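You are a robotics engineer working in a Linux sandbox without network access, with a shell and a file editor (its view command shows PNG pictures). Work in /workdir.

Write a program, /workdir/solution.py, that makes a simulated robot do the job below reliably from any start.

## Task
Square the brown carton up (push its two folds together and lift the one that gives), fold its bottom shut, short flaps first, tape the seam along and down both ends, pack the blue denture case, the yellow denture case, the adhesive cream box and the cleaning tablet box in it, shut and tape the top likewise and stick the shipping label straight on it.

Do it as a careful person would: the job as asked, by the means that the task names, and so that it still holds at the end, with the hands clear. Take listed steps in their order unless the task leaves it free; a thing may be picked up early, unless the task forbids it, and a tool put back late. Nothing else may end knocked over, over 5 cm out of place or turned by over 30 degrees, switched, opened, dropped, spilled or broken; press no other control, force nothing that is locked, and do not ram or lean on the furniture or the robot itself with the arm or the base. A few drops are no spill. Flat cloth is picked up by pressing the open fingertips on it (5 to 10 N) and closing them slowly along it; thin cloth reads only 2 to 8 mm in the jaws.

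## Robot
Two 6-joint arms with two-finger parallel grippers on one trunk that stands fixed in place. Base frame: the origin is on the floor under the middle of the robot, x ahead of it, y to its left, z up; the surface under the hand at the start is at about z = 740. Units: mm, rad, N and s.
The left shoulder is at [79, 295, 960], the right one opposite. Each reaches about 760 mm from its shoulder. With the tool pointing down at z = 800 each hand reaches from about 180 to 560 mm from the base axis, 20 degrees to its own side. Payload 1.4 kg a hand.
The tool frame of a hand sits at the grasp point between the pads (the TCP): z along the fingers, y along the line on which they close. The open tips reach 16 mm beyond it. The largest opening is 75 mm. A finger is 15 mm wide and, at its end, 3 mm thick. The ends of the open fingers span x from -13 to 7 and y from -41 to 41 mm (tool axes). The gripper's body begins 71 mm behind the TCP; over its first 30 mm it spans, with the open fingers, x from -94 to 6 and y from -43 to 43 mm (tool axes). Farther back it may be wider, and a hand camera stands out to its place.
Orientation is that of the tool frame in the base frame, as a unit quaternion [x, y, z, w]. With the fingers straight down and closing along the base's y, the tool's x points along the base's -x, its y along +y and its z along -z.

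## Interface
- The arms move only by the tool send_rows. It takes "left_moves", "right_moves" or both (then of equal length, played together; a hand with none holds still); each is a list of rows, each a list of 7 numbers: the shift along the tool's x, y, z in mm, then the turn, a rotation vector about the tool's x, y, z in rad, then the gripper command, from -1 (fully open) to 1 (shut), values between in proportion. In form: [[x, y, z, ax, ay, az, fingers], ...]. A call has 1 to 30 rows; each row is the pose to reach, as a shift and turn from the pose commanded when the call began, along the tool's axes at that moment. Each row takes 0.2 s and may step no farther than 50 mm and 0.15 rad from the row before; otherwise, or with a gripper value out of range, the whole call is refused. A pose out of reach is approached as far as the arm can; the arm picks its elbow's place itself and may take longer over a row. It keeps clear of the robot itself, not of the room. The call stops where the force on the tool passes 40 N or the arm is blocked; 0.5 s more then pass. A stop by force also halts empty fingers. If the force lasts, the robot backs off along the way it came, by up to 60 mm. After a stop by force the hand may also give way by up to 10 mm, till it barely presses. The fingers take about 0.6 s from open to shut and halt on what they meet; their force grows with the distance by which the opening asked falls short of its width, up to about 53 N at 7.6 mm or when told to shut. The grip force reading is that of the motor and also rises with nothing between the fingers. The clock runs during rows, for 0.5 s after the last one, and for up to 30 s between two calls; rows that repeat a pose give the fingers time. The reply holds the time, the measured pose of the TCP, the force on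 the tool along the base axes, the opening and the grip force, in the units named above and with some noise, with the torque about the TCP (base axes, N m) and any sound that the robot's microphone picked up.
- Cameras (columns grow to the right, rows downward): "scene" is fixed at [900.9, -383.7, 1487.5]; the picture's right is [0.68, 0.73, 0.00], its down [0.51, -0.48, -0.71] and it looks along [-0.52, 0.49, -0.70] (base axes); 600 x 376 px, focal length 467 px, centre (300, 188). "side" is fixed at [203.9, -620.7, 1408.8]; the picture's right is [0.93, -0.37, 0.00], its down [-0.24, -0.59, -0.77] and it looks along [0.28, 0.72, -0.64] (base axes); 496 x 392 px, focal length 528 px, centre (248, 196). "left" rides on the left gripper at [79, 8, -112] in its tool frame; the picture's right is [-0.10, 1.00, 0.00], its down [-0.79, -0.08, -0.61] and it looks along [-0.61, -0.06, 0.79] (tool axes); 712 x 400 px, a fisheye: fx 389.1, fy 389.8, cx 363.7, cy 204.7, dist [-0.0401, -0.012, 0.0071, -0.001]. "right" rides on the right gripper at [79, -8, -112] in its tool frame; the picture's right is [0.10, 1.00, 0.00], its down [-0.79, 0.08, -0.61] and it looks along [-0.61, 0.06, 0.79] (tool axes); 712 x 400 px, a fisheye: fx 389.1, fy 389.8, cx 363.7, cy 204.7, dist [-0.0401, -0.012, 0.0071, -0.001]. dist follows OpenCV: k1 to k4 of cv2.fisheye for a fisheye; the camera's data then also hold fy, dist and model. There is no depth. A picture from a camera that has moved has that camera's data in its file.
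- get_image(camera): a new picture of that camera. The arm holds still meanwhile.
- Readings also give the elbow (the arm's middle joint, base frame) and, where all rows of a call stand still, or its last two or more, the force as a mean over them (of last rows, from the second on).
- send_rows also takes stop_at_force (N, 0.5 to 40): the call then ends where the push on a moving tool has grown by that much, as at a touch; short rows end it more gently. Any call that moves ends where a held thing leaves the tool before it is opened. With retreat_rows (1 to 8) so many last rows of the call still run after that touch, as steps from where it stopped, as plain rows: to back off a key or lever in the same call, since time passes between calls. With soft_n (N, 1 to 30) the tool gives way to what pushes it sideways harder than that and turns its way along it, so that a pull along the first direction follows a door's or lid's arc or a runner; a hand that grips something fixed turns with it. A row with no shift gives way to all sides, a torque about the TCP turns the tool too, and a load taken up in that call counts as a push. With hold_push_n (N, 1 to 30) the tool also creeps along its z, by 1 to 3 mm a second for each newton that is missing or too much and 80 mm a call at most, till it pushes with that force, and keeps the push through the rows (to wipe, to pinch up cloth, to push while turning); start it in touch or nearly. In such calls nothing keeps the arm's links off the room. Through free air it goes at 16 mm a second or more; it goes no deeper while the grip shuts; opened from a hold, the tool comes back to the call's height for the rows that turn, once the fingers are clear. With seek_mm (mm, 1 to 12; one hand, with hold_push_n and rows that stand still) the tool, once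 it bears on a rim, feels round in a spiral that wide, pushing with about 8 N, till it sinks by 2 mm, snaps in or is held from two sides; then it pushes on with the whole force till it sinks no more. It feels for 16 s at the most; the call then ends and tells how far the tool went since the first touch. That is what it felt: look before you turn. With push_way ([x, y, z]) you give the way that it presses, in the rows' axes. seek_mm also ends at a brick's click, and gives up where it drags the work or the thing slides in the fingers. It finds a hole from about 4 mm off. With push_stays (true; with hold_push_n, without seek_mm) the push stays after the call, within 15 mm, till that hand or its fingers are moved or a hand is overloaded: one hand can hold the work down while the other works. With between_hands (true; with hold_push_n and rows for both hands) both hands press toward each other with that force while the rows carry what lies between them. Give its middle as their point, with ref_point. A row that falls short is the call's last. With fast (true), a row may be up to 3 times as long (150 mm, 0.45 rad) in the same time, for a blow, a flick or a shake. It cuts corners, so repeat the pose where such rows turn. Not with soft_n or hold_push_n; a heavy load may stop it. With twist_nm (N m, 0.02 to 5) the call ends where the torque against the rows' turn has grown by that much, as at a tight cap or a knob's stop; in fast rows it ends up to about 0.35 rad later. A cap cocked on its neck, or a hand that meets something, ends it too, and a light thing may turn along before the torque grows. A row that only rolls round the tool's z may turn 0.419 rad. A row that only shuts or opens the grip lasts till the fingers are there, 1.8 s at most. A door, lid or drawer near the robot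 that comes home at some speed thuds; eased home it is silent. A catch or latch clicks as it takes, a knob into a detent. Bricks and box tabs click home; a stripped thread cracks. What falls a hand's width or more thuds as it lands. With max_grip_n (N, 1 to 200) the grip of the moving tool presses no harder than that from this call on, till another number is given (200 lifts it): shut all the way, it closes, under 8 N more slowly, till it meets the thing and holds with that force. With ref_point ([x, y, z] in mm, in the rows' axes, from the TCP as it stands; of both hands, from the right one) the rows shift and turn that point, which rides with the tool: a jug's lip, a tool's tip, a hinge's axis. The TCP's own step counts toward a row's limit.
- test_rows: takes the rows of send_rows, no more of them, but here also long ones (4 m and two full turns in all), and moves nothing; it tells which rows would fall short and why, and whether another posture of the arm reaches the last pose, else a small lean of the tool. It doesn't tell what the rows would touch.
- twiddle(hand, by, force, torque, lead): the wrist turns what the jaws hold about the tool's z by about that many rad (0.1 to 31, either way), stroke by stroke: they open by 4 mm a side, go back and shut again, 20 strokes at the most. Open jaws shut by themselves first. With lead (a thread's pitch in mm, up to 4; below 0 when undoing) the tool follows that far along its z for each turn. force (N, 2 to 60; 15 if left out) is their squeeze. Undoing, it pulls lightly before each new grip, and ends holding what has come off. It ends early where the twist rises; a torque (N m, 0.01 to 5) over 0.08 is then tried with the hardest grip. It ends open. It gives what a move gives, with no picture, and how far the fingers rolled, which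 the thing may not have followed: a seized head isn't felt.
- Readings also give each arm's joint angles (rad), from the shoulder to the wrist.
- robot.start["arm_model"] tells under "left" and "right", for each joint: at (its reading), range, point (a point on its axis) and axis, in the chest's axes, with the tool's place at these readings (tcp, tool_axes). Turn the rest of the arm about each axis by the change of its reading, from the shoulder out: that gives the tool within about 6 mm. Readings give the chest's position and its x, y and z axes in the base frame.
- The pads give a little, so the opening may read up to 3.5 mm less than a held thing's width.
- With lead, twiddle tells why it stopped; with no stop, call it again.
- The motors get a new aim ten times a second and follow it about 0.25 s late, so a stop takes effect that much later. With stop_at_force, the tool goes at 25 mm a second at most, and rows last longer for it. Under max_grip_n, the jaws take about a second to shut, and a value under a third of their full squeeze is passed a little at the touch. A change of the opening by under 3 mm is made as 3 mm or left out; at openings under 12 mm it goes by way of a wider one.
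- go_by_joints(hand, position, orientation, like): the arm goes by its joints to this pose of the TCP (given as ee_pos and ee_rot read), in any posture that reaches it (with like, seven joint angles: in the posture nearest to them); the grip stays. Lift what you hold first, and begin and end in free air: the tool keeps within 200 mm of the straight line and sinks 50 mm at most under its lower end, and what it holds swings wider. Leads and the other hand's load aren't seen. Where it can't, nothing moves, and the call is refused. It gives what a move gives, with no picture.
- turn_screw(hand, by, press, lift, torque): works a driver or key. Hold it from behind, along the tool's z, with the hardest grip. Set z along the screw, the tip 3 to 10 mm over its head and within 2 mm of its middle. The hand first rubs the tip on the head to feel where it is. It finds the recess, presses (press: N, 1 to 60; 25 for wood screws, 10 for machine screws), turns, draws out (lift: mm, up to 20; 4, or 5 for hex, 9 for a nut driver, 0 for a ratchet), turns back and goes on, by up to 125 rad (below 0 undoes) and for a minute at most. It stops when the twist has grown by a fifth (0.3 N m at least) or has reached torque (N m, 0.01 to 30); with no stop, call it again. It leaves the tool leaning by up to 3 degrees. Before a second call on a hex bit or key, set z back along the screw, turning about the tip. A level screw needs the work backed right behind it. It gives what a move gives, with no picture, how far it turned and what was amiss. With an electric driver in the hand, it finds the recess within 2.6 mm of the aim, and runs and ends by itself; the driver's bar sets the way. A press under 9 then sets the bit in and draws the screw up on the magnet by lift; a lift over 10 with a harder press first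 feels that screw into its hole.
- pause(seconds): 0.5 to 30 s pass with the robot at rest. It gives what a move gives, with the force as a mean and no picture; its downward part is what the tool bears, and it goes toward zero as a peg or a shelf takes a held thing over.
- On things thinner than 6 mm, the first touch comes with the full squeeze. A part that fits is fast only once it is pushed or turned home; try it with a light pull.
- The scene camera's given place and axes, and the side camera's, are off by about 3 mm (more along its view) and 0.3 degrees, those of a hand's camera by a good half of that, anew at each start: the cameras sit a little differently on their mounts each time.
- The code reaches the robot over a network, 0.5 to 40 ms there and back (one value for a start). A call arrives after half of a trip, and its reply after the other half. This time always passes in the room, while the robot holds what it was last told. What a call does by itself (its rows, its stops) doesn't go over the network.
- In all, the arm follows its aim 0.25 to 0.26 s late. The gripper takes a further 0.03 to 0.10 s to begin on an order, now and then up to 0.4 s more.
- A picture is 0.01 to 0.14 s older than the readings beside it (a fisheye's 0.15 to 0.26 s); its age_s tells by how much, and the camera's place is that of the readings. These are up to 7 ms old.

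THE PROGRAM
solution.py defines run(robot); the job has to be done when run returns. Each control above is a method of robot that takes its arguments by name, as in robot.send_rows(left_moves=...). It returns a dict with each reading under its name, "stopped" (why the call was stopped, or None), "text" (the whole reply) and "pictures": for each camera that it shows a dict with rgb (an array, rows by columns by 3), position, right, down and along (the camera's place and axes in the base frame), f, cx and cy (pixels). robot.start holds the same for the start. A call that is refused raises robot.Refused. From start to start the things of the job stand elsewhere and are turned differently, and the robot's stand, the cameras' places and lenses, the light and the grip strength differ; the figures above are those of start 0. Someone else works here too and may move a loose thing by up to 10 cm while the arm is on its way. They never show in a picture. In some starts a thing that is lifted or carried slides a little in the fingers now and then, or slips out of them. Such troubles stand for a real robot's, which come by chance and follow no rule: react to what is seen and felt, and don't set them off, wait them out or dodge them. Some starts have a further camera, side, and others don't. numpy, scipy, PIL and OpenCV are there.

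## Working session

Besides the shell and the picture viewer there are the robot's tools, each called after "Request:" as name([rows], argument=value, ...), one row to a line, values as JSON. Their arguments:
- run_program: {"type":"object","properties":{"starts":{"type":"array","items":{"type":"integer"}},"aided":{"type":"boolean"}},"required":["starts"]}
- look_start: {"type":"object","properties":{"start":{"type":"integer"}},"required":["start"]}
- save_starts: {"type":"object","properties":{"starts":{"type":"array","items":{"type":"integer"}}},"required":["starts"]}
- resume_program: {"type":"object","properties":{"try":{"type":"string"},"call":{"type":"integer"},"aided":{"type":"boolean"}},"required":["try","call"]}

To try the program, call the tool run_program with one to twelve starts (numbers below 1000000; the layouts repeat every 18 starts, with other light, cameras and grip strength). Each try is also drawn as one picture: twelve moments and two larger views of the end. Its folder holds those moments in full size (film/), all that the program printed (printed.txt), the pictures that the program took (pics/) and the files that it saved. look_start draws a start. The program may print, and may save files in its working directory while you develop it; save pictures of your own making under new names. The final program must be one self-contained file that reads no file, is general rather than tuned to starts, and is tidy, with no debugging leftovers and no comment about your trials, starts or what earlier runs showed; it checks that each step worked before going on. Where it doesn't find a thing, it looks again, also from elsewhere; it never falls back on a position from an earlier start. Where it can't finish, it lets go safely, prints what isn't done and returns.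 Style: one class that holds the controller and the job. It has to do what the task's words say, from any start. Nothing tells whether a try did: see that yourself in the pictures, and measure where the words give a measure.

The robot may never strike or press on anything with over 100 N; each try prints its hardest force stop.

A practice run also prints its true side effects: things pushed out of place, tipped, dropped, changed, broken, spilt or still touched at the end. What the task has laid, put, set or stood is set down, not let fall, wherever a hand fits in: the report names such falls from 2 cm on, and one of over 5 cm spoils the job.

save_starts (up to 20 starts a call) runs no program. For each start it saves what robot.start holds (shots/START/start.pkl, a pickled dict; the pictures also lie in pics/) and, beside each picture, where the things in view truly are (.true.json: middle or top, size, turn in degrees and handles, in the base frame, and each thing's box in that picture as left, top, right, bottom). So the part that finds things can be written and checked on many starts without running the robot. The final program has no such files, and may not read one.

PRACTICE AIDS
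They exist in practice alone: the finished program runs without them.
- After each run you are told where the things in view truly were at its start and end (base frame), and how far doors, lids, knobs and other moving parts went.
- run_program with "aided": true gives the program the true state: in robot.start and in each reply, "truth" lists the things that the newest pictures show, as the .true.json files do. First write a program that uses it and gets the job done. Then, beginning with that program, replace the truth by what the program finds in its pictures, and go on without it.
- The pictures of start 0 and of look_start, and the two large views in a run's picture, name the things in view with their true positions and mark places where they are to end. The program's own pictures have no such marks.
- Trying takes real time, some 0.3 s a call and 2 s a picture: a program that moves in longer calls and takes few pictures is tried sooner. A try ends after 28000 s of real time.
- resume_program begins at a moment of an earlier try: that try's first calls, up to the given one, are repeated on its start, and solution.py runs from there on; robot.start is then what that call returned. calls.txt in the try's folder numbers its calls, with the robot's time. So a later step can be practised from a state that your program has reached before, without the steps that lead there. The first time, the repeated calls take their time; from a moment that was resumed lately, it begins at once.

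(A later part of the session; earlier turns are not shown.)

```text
truly, at the start (base frame, mm): blue denture case middle [664.0, 164.0, 758.0], turned -92.0 degrees; brown carton inside top [444.0, 134.0, 813.0], turned -96.0 degrees; yellow denture case middle [639.0, -38.0, 758.0], turned 8.0 degrees; adhesive cream box middle [388.0, -142.0, 752.0], turned 152.0 degrees; cleaning tablet box middle [672.0, -154.0, 757.0], turned 167.0 degrees; shipping label middle [536.0, -253.0, 815.0], turned -99.0 degrees; brown carton left bottom flap middle [409.0, 163.0, 748.0], turned to 0.0 degrees (shut 90.0, open 0.0); brown carton front bottom flap middle [403.0, 138.0, 742.0], turned to 0.0 degrees (shut 90.0, open 0.0); brown carton back bottom flap middle [389.0, -1.0, 751.0], turned to 0.0 degrees (shut 90.0, open 0.0); brown carton left wall middle [489.0, 155.0, 748.0], turned to 2.0 degrees (shut 90.0, open 0.0); brown carton right bottom flap middle [391.0, -27.0, 744.0], turned to -0.0 degrees (shut 90.0, open 0.0); brown carton back wall middle [473.0, -9.0, 751.0], turned to 178.0 degrees (shut 90.0, open 0.0); door lever middle [161.0, 495.0, 1021.0], turned to -0.0 degrees (shut 0.0, open 40.0); brown carton right wall middle [470.0, -35.0, 744.0], turned to 2.0 degrees (shut 90.0, open 0.0); brown carton left top flap middle [568.0, 147.0, 748.0], turned to 0.0 degrees (shut 90.0, open 0.0); brown carton front top flap middle [570.0, 122.0, 742.0], turned to 0.0 degrees (shut 90.0, open 0.0)
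truly, at the end (base frame, mm): brown carton middle [418.0, 58.0, 790.0], turned 19.0 degrees; shipping label middle [443.0, -13.0, 840.0], turned -70.0 degrees; brown carton front top flap middle [430.0, 25.0, 838.0], turned to 90.2 degrees (shut 90.0, open 0.0); brown carton left top flap middle [385.0, -30.0, 834.0], turned to 89.9 degrees (shut 90.0, open 0.0); brown carton right top flap middle [500.0, 11.0, 834.0], turned to 89.9 degrees (shut 90.0, open 0.0); brown carton back top flap middle [455.0, -43.0, 838.0], turned to 90.0 degrees (shut 90.0, open 0.0); red tape gun middle [564.0, 312.0, 769.0], turned -3.0 degrees; brown carton left wall middle [351.0, -42.0, 790.0], turned to 89.8 degrees (shut 90.0, open 0.0); brown carton right wall middle [534.0, 23.0, 790.0], turned to 89.8 degrees (shut 90.0, open 0.0); brown carton left bottom flap middle [385.0, -30.0, 745.0], turned to 89.7 degrees (shut 90.0, open 0.0); brown carton back wall middle [466.0, -77.0, 790.0], turned to 90.2 degrees (shut 90.0, open 0.0); door lever middle [161.0, 495.0, 1021.0], turned to -0.0 degrees (shut 0.0, open 40.0); carton leaflet middle [833.0, 108.0, 873.0], turned -91.0 degrees
truly, parts that move: brown carton left bottom flap turns from 90 (shut) to 0 (open) degrees: 0 at the start, 0 to 122.7 on the way, 89.7 at the end; brown carton front bottom flap turns from 90 (shut) to 0 (open) degrees: 0 at the start, -40.7 to 90.3 on the way, 90 at the end; brown carton back bottom flap turns from 90 (shut) to 0 (open) degrees: 0 at the start, -40.4 to 90.2 on the way, 90 at the end; brown carton left wall turns from 90 (shut) to 0 (open) degrees: 2 at the start, 2 to 135 on the way, 89.8 at the end; brown carton right bottom flap turns from 90 (shut) to 0 (open) degrees: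 -0 at the start, -0 to 126.7 on the way, 89.7 at the end; brown carton back wall turns from 90 (shut) to 0 (open) degrees: 178 at the start, 45 to 178 on the way, 90.2 at the end; door lever turns from 0 (shut) to 40 (open) degrees: -0 at the start, -0 to -0 on the way, -0 at the end; brown carton right wall turns from 90 (shut) to 0 (open) degrees: 2 at the start, 2 to 135 on the way, 89.8 at the end

start 384: the program ran to its end; ended at 1541 s after 1127 calls; force stops 0; side effects: none; picture: runs/110_start384/film.png
truly, at the start (base frame, mm): blue denture case middle [552.0, 335.0, 758.0], turned -96.0 degrees; brown carton inside top [327.0, 265.0, 813.0], turned -93.0 degrees; yellow denture case middle [540.0, 86.0, 758.0], turned -99.0 degrees; adhesive cream box middle [329.0, -118.0, 752.0], turned 128.0 degrees; cleaning tablet box middle [440.0, -116.0, 757.0], turned -7.0 degrees; shipping label middle [540.0, -62.0, 815.0], turned -80.0 degrees; brown carton left bottom flap middle [290.0, 293.0, 748.0], turned to 0.0 degrees (shut 90.0, open 0.0); brown carton front bottom flap middle [285.0, 268.0, 742.0], turned to 0.0 degrees (shut 90.0, open 0.0); brown carton left wall middle [370.0, 288.0, 748.0], turned to 2.0 degrees (shut 90.0, open 0.0); brown carton left top flap middle [450.0, 283.0, 748.0], turned to 0.0 degrees (shut 90.0, open 0.0); brown carton back bottom flap middle [277.0, 128.0, 751.0], turned to 0.0 degrees (shut 90.0, open 0.0); brown carton front top flap middle [452.0, 258.0, 742.0], turned to 0.0 degrees (shut 90.0, open 0.0); brown carton back wall middle [360.0, 123.0, 751.0], turned to 178.0 degrees (shut 90.0, open 0.0); brown carton right bottom flap middle [279.0, 103.0, 744.0], turned to -0.0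 degrees (shut 90.0, open 0.0); brown carton right wall middle [359.0, 98.0, 744.0], turned to 2.0 degrees (shut 90.0, open 0.0); brown carton back top flap middle [444.0, 118.0, 751.0], turned to 0.0 degrees (shut 90.0, open 0.0)
truly, at the end (base frame, mm): brown carton middle [381.0, 124.0, 790.0], turned 26.0 degrees; shipping label middle [410.0, 60.0, 840.0], turned -65.0 degrees; red tape gun middle [379.0, 507.0, 769.0], turned 8.0 degrees; brown carton front top flap middle [396.0, 92.0, 838.0], turned to 90.2 degrees (shut 90.0, open 0.0); brown carton left top flap middle [357.0, 33.0, 834.0], turned to 90.0 degrees (shut 90.0, open 0.0); brown carton right top flap middle [468.0, 86.0, 834.0], turned to 90.0 degrees (shut 90.0, open 0.0); door lever middle [9.0, 619.0, 1021.0], turned to -0.0 degrees (shut 0.0, open 40.0); brown carton left wall middle [325.0, 18.0, 790.0], turned to 89.5 degrees (shut 90.0, open 0.0); brown carton back top flap middle [429.0, 27.0, 838.0], turned to 90.3 degrees (shut 90.0, open 0.0); brown carton right wall middle [500.0, 101.0, 790.0], turned to 89.5 degrees (shut 90.0, open 0.0); brown carton back wall middle [444.0, -5.0, 790.0], turned to 90.5 degrees (shut 90.0, open 0.0); carton leaflet middle [712.0, 315.0, 873.0], turned -87.0 degrees
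truly, parts that move: brown carton left bottom flap turns from 90 (shut) to 0 (open) degrees: 0 at the start, 0 to 123.3 on the way, 89.7 at the end; brown carton front bottom flap turns from 90 (shut) to 0 (open) degrees: 0 at the start, -40.9 to 90.4 on the way, 90.1 at the end; brown carton left wall turns from 90 (shut) to 0 (open) degrees: 2 at the start, 2 to 135 on the way, 89.5 at the end; brown carton left top flap turns from 90 (shut) to 0 (open) degrees: 0 at the start, -1.4 to 128.3 on the way, 90 at the end; brown carton back bottom flap turns from 90 (shut) to 0 (open) degrees: 0 at the start, -42.6 to 89.8 on the way, 89.8 at the end; brown carton front top flap turns from 90 (shut) to 0 (open) degrees: 0 at the start, -40.2 to 90.3 on the way, 90.2 at the end; brown carton back wall turns from 90 (shut) to 0 (open) degrees: 178 at the start, 45 to 178 on the way, 90.5 at the end; brown carton right bottom flap turns from 90 (shut) to 0 (open) degrees: -0 at the start, -0.1 to 125.3 on the way, 89.7 at the end

start 385: the program ran to its end; ended at 1206 s after 882 calls; force stops 0; side effects: none; picture: runs/110_start385/film.png
truly, at the start (base frame, mm): blue denture case middle [660.0, 177.0, 758.0], turned 103.0 degrees; brown carton inside top [397.0, 88.0, 813.0], turned -77.0 degrees; yellow denture case middle [657.0, -69.0, 758.0], turned -80.0 degrees; adhesive cream box middle [512.0, -220.0, 752.0], turned -176.0 degrees; cleaning tablet box middle [394.0, -278.0, 757.0], turned -178.0 degrees; shipping label middle [666.0, -229.0, 815.0], turned -113.0 degrees; brown carton left bottom flap middle [355.0, 103.0, 748.0], turned to 0.0 degrees (shut 90.0, open 0.0); brown carton front bottom flap middle [357.0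, 78.0, 742.0], turned to 0.0 degrees (shut 90.0, open 0.0); brown carton left wall middle [432.0, 122.0, 748.0], turned to 2.0 degrees (shut 90.0, open 0.0); brown carton back bottom flap middle [388.0, -58.0, 751.0], turned to 0.0 degrees (shut 90.0, open 0.0); brown carton back wall middle [470.0, -39.0, 751.0], turned to 178.0 degrees (shut 90.0, open 0.0); brown carton left top flap middle [510.0, 140.0, 748.0], turned to 0.0 degrees (shut 90.0, open 0.0); brown carton front top flap middle [520.0, 116.0, 742.0], turned to 0.0 degrees (shut 90.0, open 0.0); brown carton back top flap middle [552.0, -20.0, 751.0], turned to 0.0 degrees (shut 90.0, open 0.0); red tape gun middle [519.0, 323.0, 769.0], turned 3.0 degrees; label feeder middle [690.0, -239.0, 777.0], turned -113.0 degrees
truly, at the end (base frame, mm): brown carton middle [410.0, -36.0, 859.0], turned -166.0 degrees; blue denture case middle [660.0, 177.0, 758.0], turned 103.0 degrees; yellow denture case middle [657.0, -69.0, 758.0], turned -80.0 degrees; adhesive cream box middle [512.0, -220.0, 752.0], turned -176.0 degrees; cleaning tablet box middle [394.0, -278.0, 757.0], turned -178.0 degrees; shipping label middle [666.0, -229.0, 815.0], turned -113.0 degrees; brown carton back bottom flap middle [438.0, -149.0, 930.0], turned to 50.3 degrees (shut 90.0, open 0.0); brown carton right bottom flap middle [368.0, -121.0, 905.0], turned to 86.9 degrees (shut 90.0, open 0.0); brown carton front bottom flap middle [416.0, -64.0, 929.0], turned to 52.3 degrees (shut 90.0, open 0.0); brown carton right wall middle [333.0, -129.0, 859.0], turned to 89.9 degrees (shut 90.0, open 0.0); brown carton back wall middle [444.0, -176.0, 859.0], turned to 90.1 degrees (shut 90.0, open 0.0); brown carton left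 bottom flap middle [486.0, -92.0, 905.0], turned to 86.9 degrees (shut 90.0, open 0.0); brown carton right top flap middle [333.0, -129.0, 779.0], turned to -0.0 degrees (shut 90.0, open 0.0); brown carton left wall middle [521.0, -83.0, 859.0], turned to 89.9 degrees (shut 90.0, open 0.0); brown carton front top flap middle [410.0, -36.0, 775.0], turned to -0.0 degrees (shut 90.0, open 0.0); brown carton back top flap middle [444.0, -173.0, 775.0], turned to 4.2 degrees (shut 90.0, open 0.0)
truly, parts that move: brown carton left bottom flap turns from 90 (shut) to 0 (open) degrees: 0 at the start, 0 to 123.4 on the way, 86.9 at the end; brown carton front bottom flap turns from 90 (shut) to 0 (open) degrees: 0 at the start, -40.9 to 90.3 on the way, 52.3 at the end; brown carton left wall turns from 90 (shut) to 0 (open) degrees: 2 at the start, 2 to 135 on the way, 89.9 at the end; brown carton back bottom flap turns from 90 (shut) to 0 (open) degrees: 0 at the start, -40.8 to 85.8 on the way, 50.3 at the end; brown carton back wall turns from 90 (shut) to 0 (open) degrees: 178 at the start, 45 to 178 on the way, 90.1 at the end; brown carton left top flap turns from 90 (shut) to 0 (open) degrees: 0 at the start, 0 to 0 on the way, -0 at the end; brown carton front top flap turns from 90 (shut) to 0 (open) degrees: 0 at the start, -2.8 to 2.1 on the way, -0 at the end; brown carton back top flap turns from 90 (shut) to 0 (open) degrees: 0 at the start, -1.1 to 12.7 on the way, 4.2 at the end
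Not done, as the left arm is stopped on its way: shutting and taping its bottom, turning it over, packing it, shutting and taping its top, sticking the label on
Not done, as the tape gun is out of reach: putting the tape gun back

start 386: the program ran to its end; ended at 1504 s after 1066 calls; force stops 0; side effects: none; picture: runs/110_start386/film.png
truly, at the start (base frame, mm): blue denture case middle [607.0, 265.0, 758.0], turned -104.0 degrees; brown carton inside top [358.0, 228.0, 813.0], turned -87.0 degrees; yellow denture case middle [599.0, 162.0, 758.0], turned -87.0 degrees; adhesive cream box middle [420.0, -134.0, 752.0], turned -11.0 degrees; cleaning tablet box middle [599.0, 31.0, 757.0], turned -82.0 degrees; shipping label middle [543.0, -112.0, 815.0], turned -110.0 degrees; brown carton left bottom flap middle [319.0, 252.0, 748.0], turned to 0.0 degrees (shut 90.0, open 0.0); brown carton front bottom flap middle [316.0, 226.0, 742.0], turned to 0.0 degrees (shut 90.0, open 0.0); brown carton left wall middle [399.0, 255.0, 748.0], turned to 2.0 degrees (shut 90.0, open 0.0); brown carton back bottom flap middle [323.0, 87.0, 751.0], turned to 0.0 degrees (shut 90.0, open 0.0); brown carton left top flap middle [479.0, 259.0, 748.0], turned to 0.0 degrees (shut 90.0, open 0.0); brown carton back wall middle [407.0, 90.0, 751.0], turned to 178.0 degrees (shut 90.0, open 0.0); brown carton front top flap middle [484.0, 234.0, 742.0], turned to 0.0 degrees (shut 90.0, open 0.0); brown carton right bottom flap middle [328.0, 62.0, 744.0], turned to -0.0 degrees (shut 90.0, open 0.0); brown carton right wall middle [408.0, 65.0, 744.0], turned to 2.0 degrees (shut 90.0, open 0.0); brown carton back top flap middle [490.0, 94.0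, 751.0], turned to 0.0 degrees (shut 90.0, open 0.0)
truly, at the end (base frame, mm): brown carton middle [383.0, 120.0, 790.0], turned 28.0 degrees; shipping label middle [430.0, 53.0, 840.0], turned -62.0 degrees; red tape gun middle [471.0, 462.0, 769.0], turned -5.0 degrees; brown carton front top flap middle [400.0, 89.0, 838.0], turned to 90.2 degrees (shut 90.0, open 0.0); brown carton right top flap middle [471.0, 86.0, 834.0], turned to 89.9 degrees (shut 90.0, open 0.0); brown carton right wall middle [503.0, 103.0, 790.0], turned to 89.4 degrees (shut 90.0, open 0.0); brown carton front bottom flap middle [400.0, 89.0, 742.0], turned to 90.0 degrees (shut 90.0, open 0.0); brown carton left top flap middle [363.0, 28.0, 834.0], turned to 89.9 degrees (shut 90.0, open 0.0); brown carton back top flap middle [435.0, 26.0, 838.0], turned to 90.1 degrees (shut 90.0, open 0.0); brown carton left wall middle [332.0, 11.0, 790.0], turned to 89.4 degrees (shut 90.0, open 0.0); brown carton back wall middle [452.0, -6.0, 790.0], turned to 90.6 degrees (shut 90.0, open 0.0); door lever middle [81.0, 620.0, 1021.0], turned to -0.0 degrees (shut 0.0, open 40.0); carton leaflet middle [767.0, 278.0, 873.0], turned -93.0 degrees
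truly, parts that move: brown carton left bottom flap turns from 90 (shut) to 0 (open) degrees: 0 at the start, 0 to 123.7 on the way, 89.7 at the end; brown carton front bottom flap turns from 90 (shut) to 0 (open) degrees: 0 at the start, -40.6 to 90.4 on the way, 90 at the end; brown carton left wall turns from 90 (shut) to 0 (open) degrees: 2 at the start, 2 to 135 on the way, 89.4 at the end; brown carton back bottom flap turns from 90 (shut) to 0 (open) degrees: 0 at the start, -40.1 to 90.2 on the way, 90 at the end; brown carton left top flap turns from 90 (shut) to 0 (open) degrees: 0 at the start, 0 to 124.6 on the way, 89.9 at the end; brown carton back wall turns from 90 (shut) to 0 (open) degrees: 178 at the start, 45 to 178 on the way, 90.6 at the end; brown carton front top flap turns from 90 (shut) to 0 (open) degrees: 0 at the start, -39.7 to 90.3 on the way, 90.2 at the end; brown carton right bottom flap turns from 90 (shut) to 0 (open) degrees: -0 at the start, -0 to 127 on the way, 89.7 at the end

start 388: the program ran to its end; ended at 1531 s after 1086 calls; force stops 0; side effects: none; picture: runs/110_start388/film.png
truly, at the start (base frame, mm): blue denture case middle [578.0, 234.0, 758.0], turned 177.0 degrees; brown carton inside top [367.0, 99.0, 813.0], turned -88.0 degrees; yellow denture case middle [598.0, 107.0, 758.0], turned -109.0 degrees; adhesive cream box middle [437.0, -239.0, 752.0], turned -120.0 degrees; cleaning tablet box middle [575.0, -43.0, 757.0], turned -79.0 degrees; shipping label middle [558.0, -181.0, 815.0], turned -111.0 degrees; brown carton back bottom flap middle [331.0, -43.0, 751.0], turned to 0.0 degrees (shut 90.0, open 0.0); brown carton left bottom flap middle [328.0, 123.0, 748.0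], turned to 0.0 degrees (shut 90.0, open 0.0); brown carton left wall middle [408.0, 125.0, 748.0], turned to 2.0 degrees (shut 90.0, open 0.0); brown carton front bottom flap middle [325.0, 97.0, 742.0], turned to 0.0 degrees (shut 90.0, open 0.0); brown carton back wall middle [414.0, -39.0, 751.0], turned to 178.0 degrees (shut 90.0, open 0.0); brown carton left top flap middle [488.0, 128.0, 748.0], turned to 0.0 degrees (shut 90.0, open 0.0); brown carton front top flap middle [493.0, 103.0, 742.0], turned to 0.0 degrees (shut 90.0, open 0.0); brown carton back top flap middle [498.0, -36.0, 751.0], turned to 0.0 degrees (shut 90.0, open 0.0); red tape gun middle [468.0, 367.0, 769.0], turned 14.0 degrees; label feeder middle [582.0, -191.0, 777.0], turned -111.0 degrees
truly, at the end (base frame, mm): brown carton middle [375.0, 104.0, 790.0], turned 23.0 degrees; shipping label middle [407.0, 32.0, 840.0], turned -67.0 degrees; brown carton front top flap middle [389.0, 71.0, 838.0], turned to 90.2 degrees (shut 90.0, open 0.0); brown carton right top flap middle [461.0, 61.0, 834.0], turned to 89.9 degrees (shut 90.0, open 0.0); red tape gun middle [469.0, 369.0, 769.0], turned 14.0 degrees; brown carton right wall middle [493.0, 76.0, 790.0], turned to 89.1 degrees (shut 90.0, open 0.0); brown carton left top flap middle [347.0, 15.0, 834.0], turned to 89.9 degrees (shut 90.0, open 0.0); brown carton back top flap middle [419.0, 5.0, 838.0], turned to 90.0 degrees (shut 90.0, open 0.0); brown carton left wall middle [315.0, 0.0, 790.0], turned to 89.1 degrees (shut 90.0, open 0.0); brown carton back wall middle [433.0, -28.0, 790.0], turned to 90.9 degrees (shut 90.0, open 0.0); door lever middle [58.0, 484.0, 1021.0], turned to -0.0 degrees (shut 0.0, open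 40.0); carton leaflet middle [775.0, 127.0, 873.0], turned -84.0 degrees
truly, parts that move: brown carton back bottom flap turns from 90 (shut) to 0 (open) degrees: 0 at the start, -40.2 to 90 on the way, 90 at the end; brown carton left bottom flap turns from 90 (shut) to 0 (open) degrees: 0 at the start, 0 to 123.8 on the way, 89.7 at the end; brown carton left wall turns from 90 (shut) to 0 (open) degrees: 2 at the start, 2 to 135 on the way, 89.1 at the end; brown carton front bottom flap turns from 90 (shut) to 0 (open) degrees: 0 at the start, -40.9 to 90.3 on the way, 90.1 at the end; brown carton back wall turns from 90 (shut) to 0 (open) degrees: 178 at the start, 45 to 178 on the way, 90.9 at the end; brown carton left top flap turns from 90 (shut) to 0 (open) degrees: 0 at the start, 0 to 124.9 on the way, 89.9 at the end; brown carton front top flap turns from 90 (shut) to 0 (open) degrees: 0 at the start, -39.6 to 90.4 on the way, 90.2 at the end; brown carton back top flap turns from 90 (shut) to 0 (open) degrees: 0 at the start, -41.2 to 90.1 on the way, 90 at the end

start 391: the program ran to its end; ended at 2422 s after 1782 calls; force stops 0; side effects: pk carton front top is still touched; pk carton back top is still touched; picture: runs/110_start391/film.png
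truly, at the start (base frame, mm): blue denture case middle [607.0, 268.0, 758.0], turned -48.0 degrees; brown carton inside top [363.0, 169.0, 813.0], turned -82.0 degrees; yellow denture case middle [635.0, 147.0, 758.0], turned -91.0 degrees; adhesive cream box middle [548.0, -145.0, 752.0], turned 93.0 degrees; cleaning tablet box middle [643.0, 51.0, 757.0], turned 2.0 degrees; shipping label middle [632.0, -140.0, 815.0], turned -106.0 degrees; brown carton left bottom flap middle [322.0, 189.0, 748.0], turned to 0.0 degrees (shut 90.0, open 0.0); brown carton left wall middle [401.0, 200.0, 748.0], turned to 2.0 degrees (shut 90.0, open 0.0); brown carton front bottom flap middle [322.0, 164.0, 742.0], turned to 0.0 degrees (shut 90.0, open 0.0); brown carton left top flap middle [480.0, 211.0, 748.0], turned to 0.0 degrees (shut 90.0, open 0.0); brown carton front top flap middle [488.0, 186.0, 742.0], turned to 0.0 degrees (shut 90.0, open 0.0); brown carton back bottom flap middle [340.0, 25.0, 751.0], turned to 0.0 degrees (shut 90.0, open 0.0); brown carton back wall middle [424.0, 36.0, 751.0], turned to 178.0 degrees (shut 90.0, open 0.0); brown carton right bottom flap middle [348.0, 1.0, 744.0], turned to -0.0 degrees (shut 90.0, open 0.0); brown carton right wall middle [427.0, 11.0, 744.0], turned to 2.0 degrees (shut 90.0, open 0.0); brown carton back top flap middle [507.0, 48.0, 751.0], turned to 0.0 degrees (shut 90.0, open 0.0)
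truly, at the end (base frame, mm): brown carton middle [352.0, 217.0, 790.0], turned 69.0 degrees; blue denture case middle [411.0, 254.0, 765.0], turned -16.0 degrees; yellow denture case middle [446.0, 149.0, 766.0], turned -111.0 degrees; adhesive cream box middle [399.0, 207.0, 814.0], turned -27.0 degrees; shipping label middle [632.0, -140.0, 815.0], turned -106.0 degrees; brown carton front top flap middle [361.0, 213.0, 872.0], turned to 16.3 degrees (shut 90.0, open 0.0); brown carton right top flap middle [441.0, 248.0, 836.0], turned to 87.3 degrees (shut 90.0, open 0.0); brown carton back top flap middle [459.0, 176.0, 859.0], turned to 53.4 degrees (shut 90.0, open 0.0); brown carton right wall middle [454.0, 282.0, 790.0], turned to 89.5 degrees (shut 90.0, open 0.0); brown carton left top flap middle [396.0, 134.0, 836.0], turned to 86.7 degrees (shut 90.0, open 0.0); brown carton back wall middle [486.0, 166.0, 790.0], turned to 90.5 degrees (shut 90.0, open 0.0); brown carton back bottom flap middle [453.0, 179.0, 742.0], turned to 90.0 degrees (shut 90.0, open 0.0); red tape gun middle [499.0, 453.0, 769.0], turned 9.0 degrees; brown carton left wall middle [384.0, 101.0, 790.0], turned to 89.5 degrees (shut 90.0, open 0.0); door lever middle [92.0, 557.0, 1021.0], turned to -0.0 degrees (shut 0.0, open 40.0); carton leaflet middle [802.0, 237.0, 873.0], turned -88.0 degrees
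truly, parts that move: brown carton left bottom flap turns from 90 (shut) to 0 (open) degrees: 0 at the start, 0 to 124.8 on the way, 89.7 at the end; brown carton left wall turns from 90 (shut) to 0 (open) degrees: 2 at the start, 2 to 135 on the way, 89.5 at the end; brown carton front bottom flap turns from 90 (shut) to 0 (open) degrees: 0 at the start, -40.7 to 90.3 on the way, 90 at the end; brown carton left top flap turns from 90 (shut) to 0 (open) degrees: 0 at the start, 0 to 123.6 on the way, 86.7 at the end; brown carton front top flap turns from 90 (shut) to 0 (open) degrees: 0 at the start, -39.8 to 49.5 on the way, 16.3 at the end; brown carton back bottom flap turns from 90 (shut) to 0 (open) degrees: 0 at the start, -40.3 to 90.2 on the way, 90 at the end; brown carton back wall turns from 90 (shut) to 0 (open) degrees: 178 at the start, 45 to 178 on the way, 90.5 at the end; brown carton right bottom flap turns from 90 (shut) to 0 (open) degrees: -0 at the start, -0 to 123.1 on the way, 89.7 at the end
Not done, as the tape doesn't stick: shutting and taping its top, sticking the label on
```

```bash
cd /workdir; export OMP_NUM_THREADS=1; time (ls -d runs/110_start385 runs/110_start391 | xargs -P 2 -n 1 python3 replay.py src/dev_110.py); ls runs/110_start385
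```

```text
Not done, as the left arm is stopped on its way: shutting and taping its bottom, turning it over, packing it, shutting and taping its top, sticking the label on
Not done, as the tape gun is out of reach: putting the tape gun back
110_start385 same 882 calls, worst 0 left 0
Not done, as the tape doesn't stick: shutting and taping its top, sticking the label on
110_start391 same 1782 calls, worst 0 left 0
calls.txt
dbg.txt
film
film.png
pics
printed.txt
rec.pkl
solution.py
states.pkl
views.pkl
real	4m24.683s
user	6m20.023s
sys	0m10.266s
```

View /workdir/runs/110_start385/film.png

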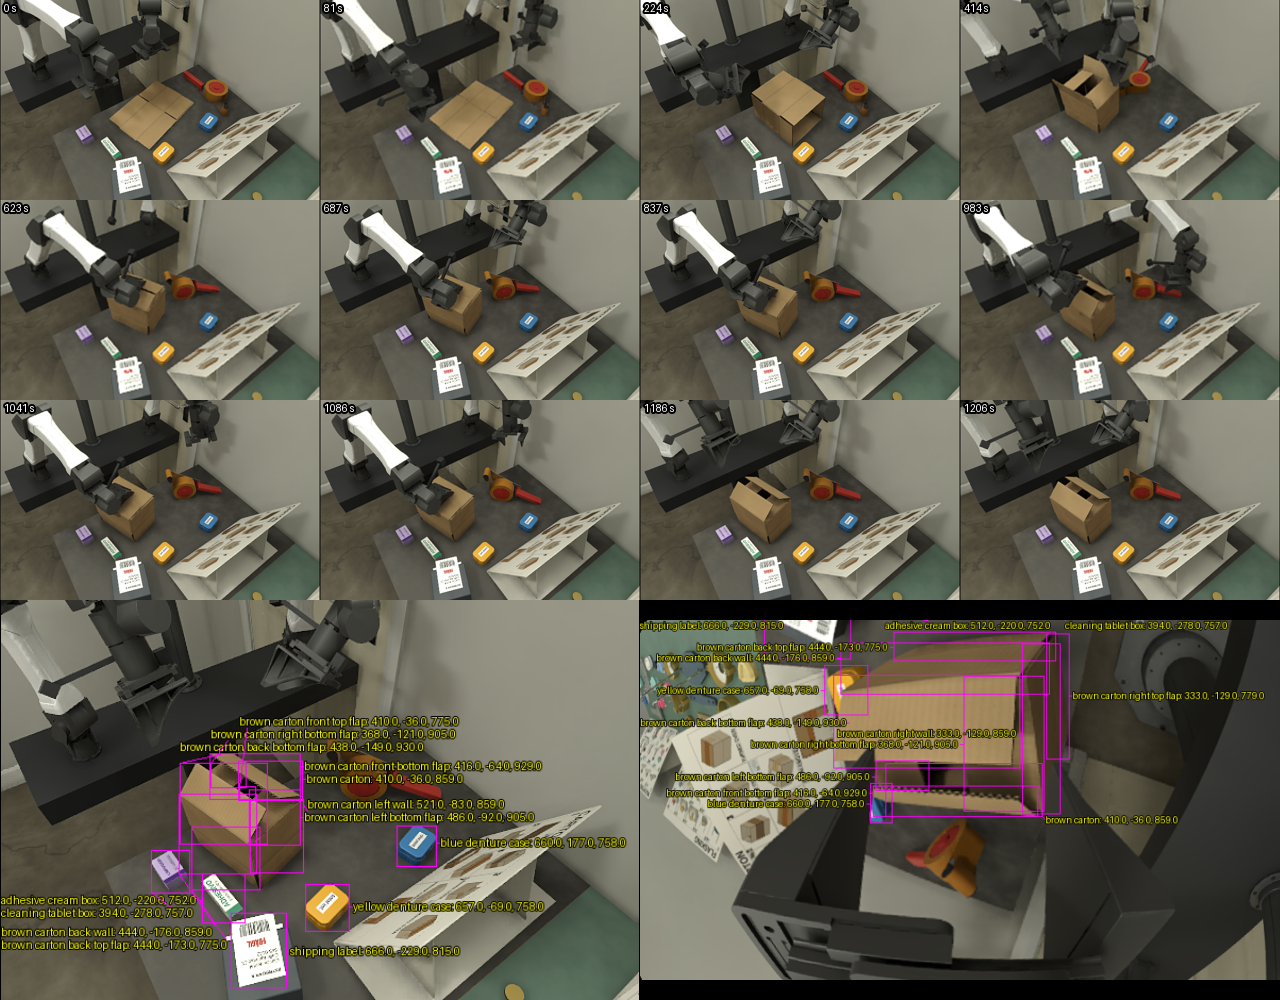

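View /workdir/runs/110_start391/film.png

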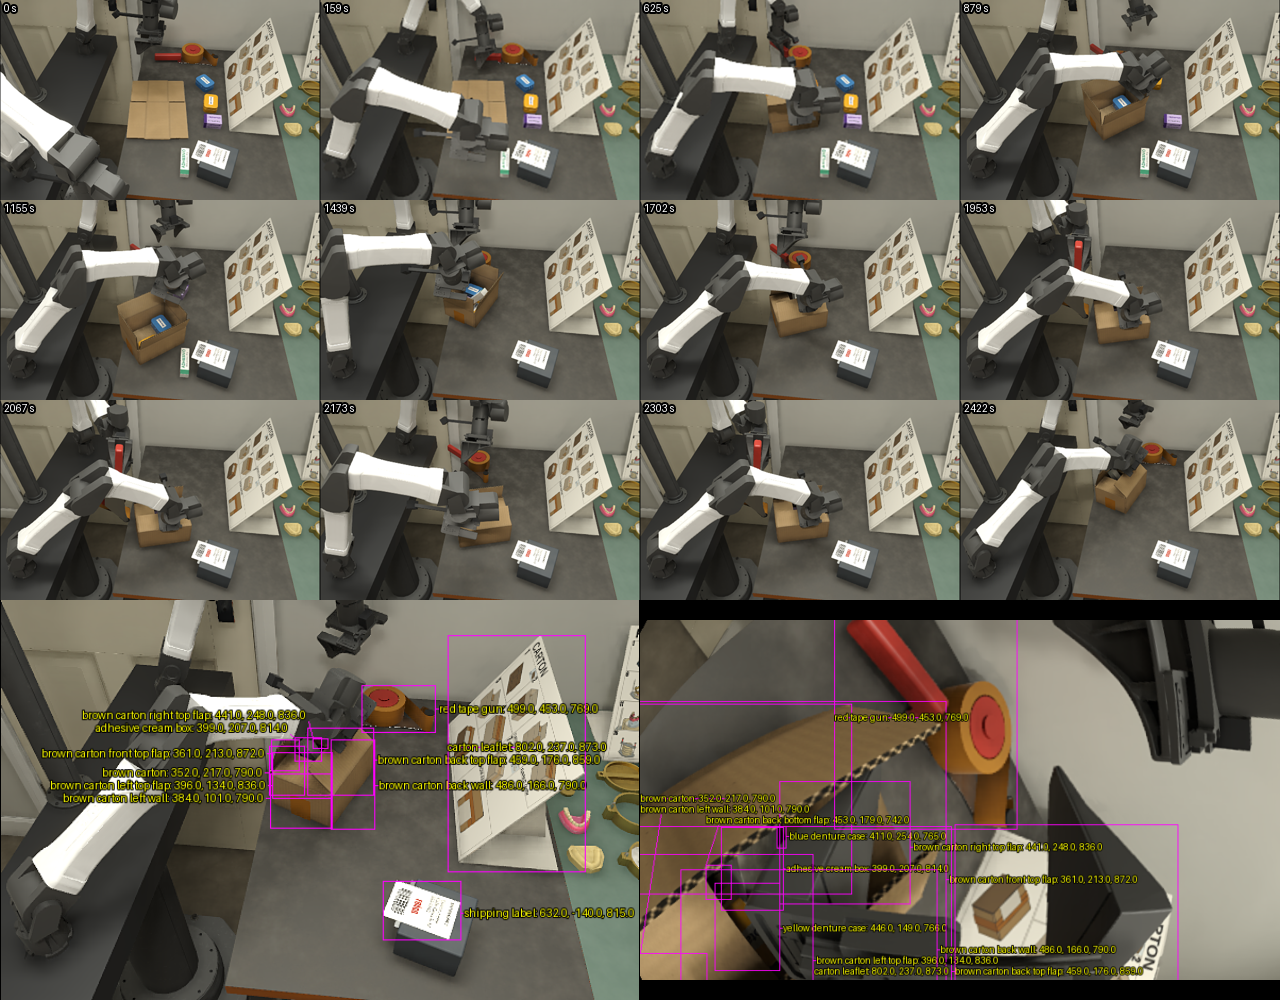

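```bash
cd /workdir && wc -l runs/110_start385/dbg.txt runs/110_start391/dbg.txt; cat near.sh; cat g.sh; cut -c1-210 runs/110_start385/dbg.txt | head -150
```

```text
  312 runs/110_start385/dbg.txt
  671 runs/110_start391/dbg.txt
  983 total
#!/bin/bash
# near.sh RUN : near misses in the replayed dbg files
for d in runs/$1_*; do s=${d##*start}; echo "== $s L$((s%18)) $(grep -E 'TAPED' $d/dbg.txt | cut -c7- | tr -d ' ' | tr '\n' ' ') fetches $(grep -c ^fetch $d/dbg.txt) low: $(grep ^fetch $d/dbg.txt | awk '$3<1{printf "%s ",$3}')"
grep -E "TROUBLE|MISSED|BLOCKED|GIVEWAY|REGRIP|FAILED|CRASH|TEXT.*(reach|force|blocked|thud)" $d/dbg.txt | cut -c1-110 | tr '\n' ';'
grep -E "seen.* q([0-7][0-9]|[0-9]|-[0-9]+)$" $d/dbg.txt | tr '\n' ';' | sed 's/ *seen//g'; echo; done
#!/bin/bash
# g.sh run start [sed range] [width]
sed -E 's/  +/ /g; s/\.0([], ])/\1/g; s/\.([] ])/\1/g; s/\[ /[/g; s/ \]/]/g; s/, / /g; s/-0([] ])/0\1/g' /workdir/runs/$1_start$2/dbg.txt | sed -n "${3:-1,\$}p" | cut -c1-${4:-220}
pairs 11802 5396 0.27
flat q98
offset scene [6.2 9.7 0. ] 0.89
offset side [ 1.8 -0.9  0. ] 0.79
  seen 95 label q95
  seen 95 gun q98
  seen 95 blue d q99
  seen 95 yellow q97
  seen 95 cleani q99
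  seen 95 adhesi q99
  seen 95 carton q100
STAGE 95 143s the carton doesn't come square
squaring [  0.1   0.1  -0.1 110.1  10.2 -29.7  20.3  20.1] 19.6
  seen 102 carton q95
own [0.4 0. ]
raised 0.1 0.4 [ 0.2 -1.2  0.1] [-1.1  0.4  0.4]
117 2 8 N gap 324.9 |l [  0. 163.   4.] e [ 0. -2.  0.] 0 F [ 0. -7.  0.] |r [   0. -162.   11.] e [-1.  3.  0.] 0 F [-1.  8.  1.]
118 2 10 N gap 325.0 |l [ -1. 163.   4.] e [-1. -2.  0.] 0 F [ 0. -9.  0.] |r [   0. -162.   11.] e [0. 3. 1.] 0 F [-1. 10.  1.]
119 14 10 N gap 324.7 |l [  0. 163.   4.] e [-1. -2.  0.] 0 F [ 0. -9.  0.] |r [  -7. -160.   35.] e [-7.  1. -4.] 2 F [ 0. 10.  0.]
120 18 15 N gap 321.7 |l [  0. 163.   4.] e [ 0. -2.  1.] 0 F [  0. -13.   1.] |r [   2. -156.   46.] e [ 2.  2. -3.] 1 F [ 0. 15.  0.]
121 21 17 N gap 315.0 |l [ -1. 162.   4.] e [-1. -3.  0.] 0 F [  0. -14.   1.] |r [   6. -147.   63.] e [6. 8. 7.] 1 F [ 0. 16.  0.]
122 32 11 N gap 308.5 |l [ -1. 162.   4.] e [-1. -3.  0.] 0 F [  0. -10.   1.] |r [   6. -135.   86.] e [6. 9. 6.] 2 F [-1. 10. -2.]
123 50 6 N gap 293.2 |l [  0. 163.   4.] e [ 0. -2.  0.] 0 F [ 0. -5.  0.] |r [   4. -107.  118.] e [4. 8. 5.] 2 F [-1.  5. -2.]
124 60 3 N gap 282.7 |l [  0. 163.   4.] e [-1. -2.  0.] 0 F [ 0. -3.  0.] |r [ -1. -90. 128.] e [-1.  5.  1.] 1 F [-1.  3. -1.]
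132 slid |l [ 7. 55. 13.] e [ 0. -3.  1.] 1 F [ 0. -3.  2.] |r [   1. -207.  126.] e [ 1. -2.  4.] 0 F [ 1.  3. -2.]
137 upright |l [ 2. 57. 11.] e [-5. -1. -1.] 1 F [0. 1. 2.] |r [   3. -104.  143.] e [3. 7. 4.] 1 F [-1.  1. -3.]
141 over |r [-10. -36. 105.] e [-10.  -5.   7.] 2 F [ 2.  2. -8.]
  seen 149 carton q93
STAGE 149 224s gun rest [-110.   238.3  -61.5] 23
  seen 152 gun q94
157 at gun |l [-65. -16. -17.] e [-1.  0.  0.] 0 F [0. 0. 0.]
STAGE 175 262s the carton doesn't stand on its end
hoist left 1 [ 18.3 -44.   -0.   90.2 -22.6] 16.0
hoist right -1 [ 36.5  53.7   0.3  85.  -28.5] 4.3
hoist right 1 [ 30.6  32.6 -13.7  85.  -28.5] -2.3
181 in |l [389. -26. 882.] e [1. 0. 2.] 0 F [0. 0. 0.]
182 hoist |l [391. -29. 903.] e [ 3. -3.  8.] 2 F [-1.  0. -1.]
183 hoist |l [428. -21. 937.] e [-3. -2.  1.] 1 F [ 4. -2. -2.]
184 hoist |l [466. -10. 973.] e [ 1.  3. -3.] 1 F [ 0.  0. -1.]
185 hoist |l [427. -14. 992.] e [ -1.   6. -10.] 2 F [-1.  1.  1.]
186 hoist |l [ 388.  -27. 1006.] e [-1. -1.  0.] 0 F [0. 0. 1.]
187 hoist |l [436. -18. 993.] e [0. 0. 4.] 1 F [-1.  0.  1.]
188 hoist |l [480. -12. 972.] e [ 0. -1.  3.] 0 F [0. 0. 1.]
189 hoist |l [515.  -5. 946.] e [-1. -1.  3.] 0 F [0. 0. 1.]
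  seen 198 carton q95
STAGE 198 304s the long flaps don't stay folded
STAGE 198 304s the short flaps don't stay folded
station [404.3 -45.3  17.5   5.7] 21.0
    [35.  35.   5.6 35. ] 0 [0.1]
STAGE 198 304s the carton doesn't get to its place
set [404.3 -45.3  17.5] right 21.8
204 gripped |r [374.  -9. 946.] e [-1.  0.  2.] 0 F [ 0.  1. -1.]
207 set |r [386.  25. 945.] e [-4.  2.  1.] 0 F [ 1.  0. -1.]
  seen 216 carton q92
STAGE 216 338s the long flaps don't stay out
pair left [-31.6   0.1   0.3] 19.2
pair right [11.9 16.9 -0.8] 19.3
pair left [-31.6  -0.1   0.2] 19.2
pair right [11.9 16.9 -0.8] 19.3
222 spread |l [ 6. 93. 75.] e [-2. -3. -1.] 1 F [0. 1. 1.] |r [ 20. -93.  75.] e [0. 1. 0.] 1 F [0. 0. 0.]
  seen 231 carton q90
pair left [   0.7  -37.7 -117.9    4.5   10.1] -1.4
pair right [ 44.8  37.5 137.5 -29.8  -9.8] 1.4
pair left [   2.6  -40.4 -113.3  -15.4    9.8] 5.5
pair right [ 16.9   3.2 134.1  -6.8  22.3] 11.2
252 short 121 |l [45. -6. 21.] e [-8. -6. -2.] 1 F [ 2.  1. -1.] |r [-56.   1.  20.] e [-3.  1. -3.] 1 F [-1.  1. -2.]
  seen 261 carton q89
STAGE 261 432s long flaps
station [436.6 -42.2  23.    4.6] 53.6
    [35. 35. 35. 35.] 0 [0.]
long [ 73.6 -75.9 -28.1  -0.7  24.7] 11.3
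travel right -11 [46. 11. 23.]
267 gripped |r [-60. -78.  95.] e [0. 2. 0.] 0 F [-2.  0.  0.]
270 set |r [-60. -79.  95.] e [0. 1. 0.] 0 F [ 8.  1. -5.]
280 shorts |l [ 2. 23. 42.] e [ 2. -1.  0.] 0 F [-1. -2. -1.]
292 roll |l [ 0. 24. 41.] e [ 0.  0. -1.] 0 F [-2.  1.  3.] |r [-61. -29.  73.] e [-1.  0.  1.] 0 F [ 0.  1. -2.]
second [   0.     2.5  -31.7 -126.5   -2.1   -2.9] 12.6
296 outside |l [ -2. 117.  89.] e [-2. -1.  0.] 0 F [0. 0. 0.] |r [-61. -29.  72.] e [-1.  0.  0.] 0 F [-1.  1. -2.]
297 push -35 |l [  1. 105.  86.] e [ 1.  3. -2.] 0 F [0. 0. 0.] |r [-60. -27.  72.] e [0. 1. 0.] 0 F [ 1.  0. -3.]
298 push -23 |l [ 1. 96. 94.] e [ 1.  3. -1.] 1 F [ 0. -1. -1.] |r [-60. -27.  72.] e [0. 1. 0.] 0 F [ 1.  0. -3.]
299 push -11 |l [ 0. 85. 97.] e [ 0.  2. -1.] 0 F [ 0. -2.  0.] |r [-60. -27.  72.] e [1. 2. 0.] 0 F [ 1.  1. -4.]
300 push 0 |l [ -1.  61. 107.] e [ -1. -11.   7.] 3 F [ 0. -4.  0.] |r [-60. -25.  74.] e [1. 5. 1.] 1 F [ 1.  5. -3.]
301 push 12 |l [ -1.  53. 104.] e [-1. -8.  4.] 3 F [ 0. -4. -2.] |r [-59. -27.  77.] e [1. 5. 1.] 1 F [ 0.  5. -2.]
302 push 24 |l [-2. 43. 98.] e [-2. -8.  2.] 2 F [ 0. -3. -3.] |r [-59. -31.  81.] e [2. 4. 1.] 1 F [ 0.  5. -3.]
303 push 36 |l [-2. 36. 92.] e [-2. -5.  1.] 1 F [ 1. -2. -4.] |r [-59. -33.  84.] e [2. 5. 1.] 1 F [ 0.  4. -2.]
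304 push 48 |l [-2. 29. 86.] e [-2. -3.  1.] 1 F [ 1. -2. -6.] |r [-59. -34.  84.] e [2. 4. 1.] 1 F [-1.  4. -1.]
305 push 60 |l [ 1. 25. 76.] e [ 1. -1.  0.] 0 F [ 1. -1. -7.] |r [-59. -34.  83.] e [2. 4. 1.] 1 F [-1.  3. -1.]
306 push 72 |l [-1. 21. 63.] e [-1.  0. -3.] 0 F [ 1.  1. -6.] |r [-59. -34.  83.] e [1. 4. 0.] 1 F [-1.  2. -1.]
307 push 84 |l [ 0. 20. 54.] e [ 0.  2. -1.] 1 F [ 1.  1. -6.] |r [-60. -33.  83.] e [1. 4. 0.] 1 F [-1.  1. -1.]
308 push 97 |l [ 0. 20. 55.] e [ 0.  2. 10.] 1 F [ 1.  0. -9.] |r [-60. -35.  83.] e [1. 3. 0.] 0 F [-2.  0. -1.]
310 both |l [ 0. 20. 54.] e [0. 2. 9.] 1 F [ 1.  0. -8.] |r [-61. -22. 147.] e [ 0.  1. -1.] 0 F [ 3.  0. -1.]
  seen 318 carton q90
STAGE 318 506s hold
322 down |r [ 19.  22. 126.] e [1. 0. 4.] 1 F [ 1.  0. -1.]
325 down |r [ 22.  50. 112.] e [1. 0. 2.] 1 F [ 1.  2. -2.]
328 down |r [22. 43. 97.] e [ 2.  4. 14.] 2 F [ 1.  0. -5.]
332 down |r [19. 25. 53.] e [2. 5. 4.] 1 F [-1. -2. -8.]
334 hold |r [18. 21. 50.] e [1. 5. 4.] 1 F [ -1.  -2. -10.]
  seen 340 carton q91
STAGE 340 522s take gun
  seen 343 gun q94
348 at gun |l [-46. -15. -23.] e [-2.  1.  0.] 1 F [0. 0. 0.]
STAGE 357 546s tape
  held 365 -1.8 q51 -7.2 true x -1.4 roller 0.0
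STAGE 365 558s REGRIP
  seen 378 gun q94
383 at gun |l [-44. -16. -24.] e [ 0.  0. -1.] 0 F [0. 0. 1.]
TEXT 384 stopped in row 4 (left hand): the held thing left the tool; the commanded pose is now the measured one
TEXT 396 stopped in row 17 (left hand): the held thing left the tool; the commanded pose is now the measured one
GIVEWAY 399 46.1
GIVEWAY 401 47.5
STAGE 402 621s TROUBLE the left arm is stopped on its way
GIVEWAY 402 48.2
  seen 413 carton q90
  seen 413 gun q26
STAGE 413 636s hold
417 down |r [ 17.  23. 119.] e [-2.  0. -4.] 1 F [1. 0. 0.]
420 down |r [ 22.  50. 111.] e [-1. -1.  1.] 0 F [0. 0. 0.]
423 down |r [21. 43. 94.] e [ 0.  4. 11.] 2 F [ 2.  0. -2.]
427 down |r [22. 25. 60.] e [ 4.  5. 11.] 2 F [ 0. -1. -6.]
429 hold |r [20. 19. 50.] e [3. 3. 4.] 1 F [ -1.  -1. -10.]
  seen 435 carton q91
STAGE 435 653s take gun
  seen 438 gun q37
  seen 444 gun q31
  seen 450 gun q67
  seen 453 gun q48
  seen 459 gun q48
  seen 465 gun q68
BLOCKED 470 34.8
471 at gun |l [-43. -17.  37.] e [ 1. -1. 60.] 2 F [  0.   6. -28.]
BLOCKED 477 46.7
  seen 484 gun q49
  seen 490 gun q67
  seen 493 gun q55
  seen 499 gun q48
  seen 505 gun q67
511 at gun |l [-43. -17. -24.] e [ 1.  0. -1.] 0 F [0. 0. 0.]
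STAGE 520 754s tape
TEXT 521 left hand out of reach, approached as far as the arm can: row 27 (row 27: the arm would meet the other arm; short by 7.0 mm and 0.035 rad)
  held 528 0.0 q2 0 true x -1.4 roller 0.0
  seen 528 carton q91
TEXT 529 left hand out of reach, approached as far as the arm can: row 1 (row 1: the arm would meet the other arm; short by 5.0 mm and 0.017 rad)
BLOCKED 530 0.0
530 tape |l [-139.   19.   51.] e [0. 0. 0.] 0 F [0. 3. 1.]
532 tape |l [-124.    0.    4.] e [-2.  0. -2.] 0 F [0. 1. 0.]
533 tape |l [-108.    0.    5.] e [ 3.  0. -1.] 1 F [ 0.  1. -1.]
BLOCKED 534 27.0
534 tape |l [-66.  -5.  17.] e [44. -5. 11.] 7 F [0. 2. 0.]
BLOCKED 535 27.3
```

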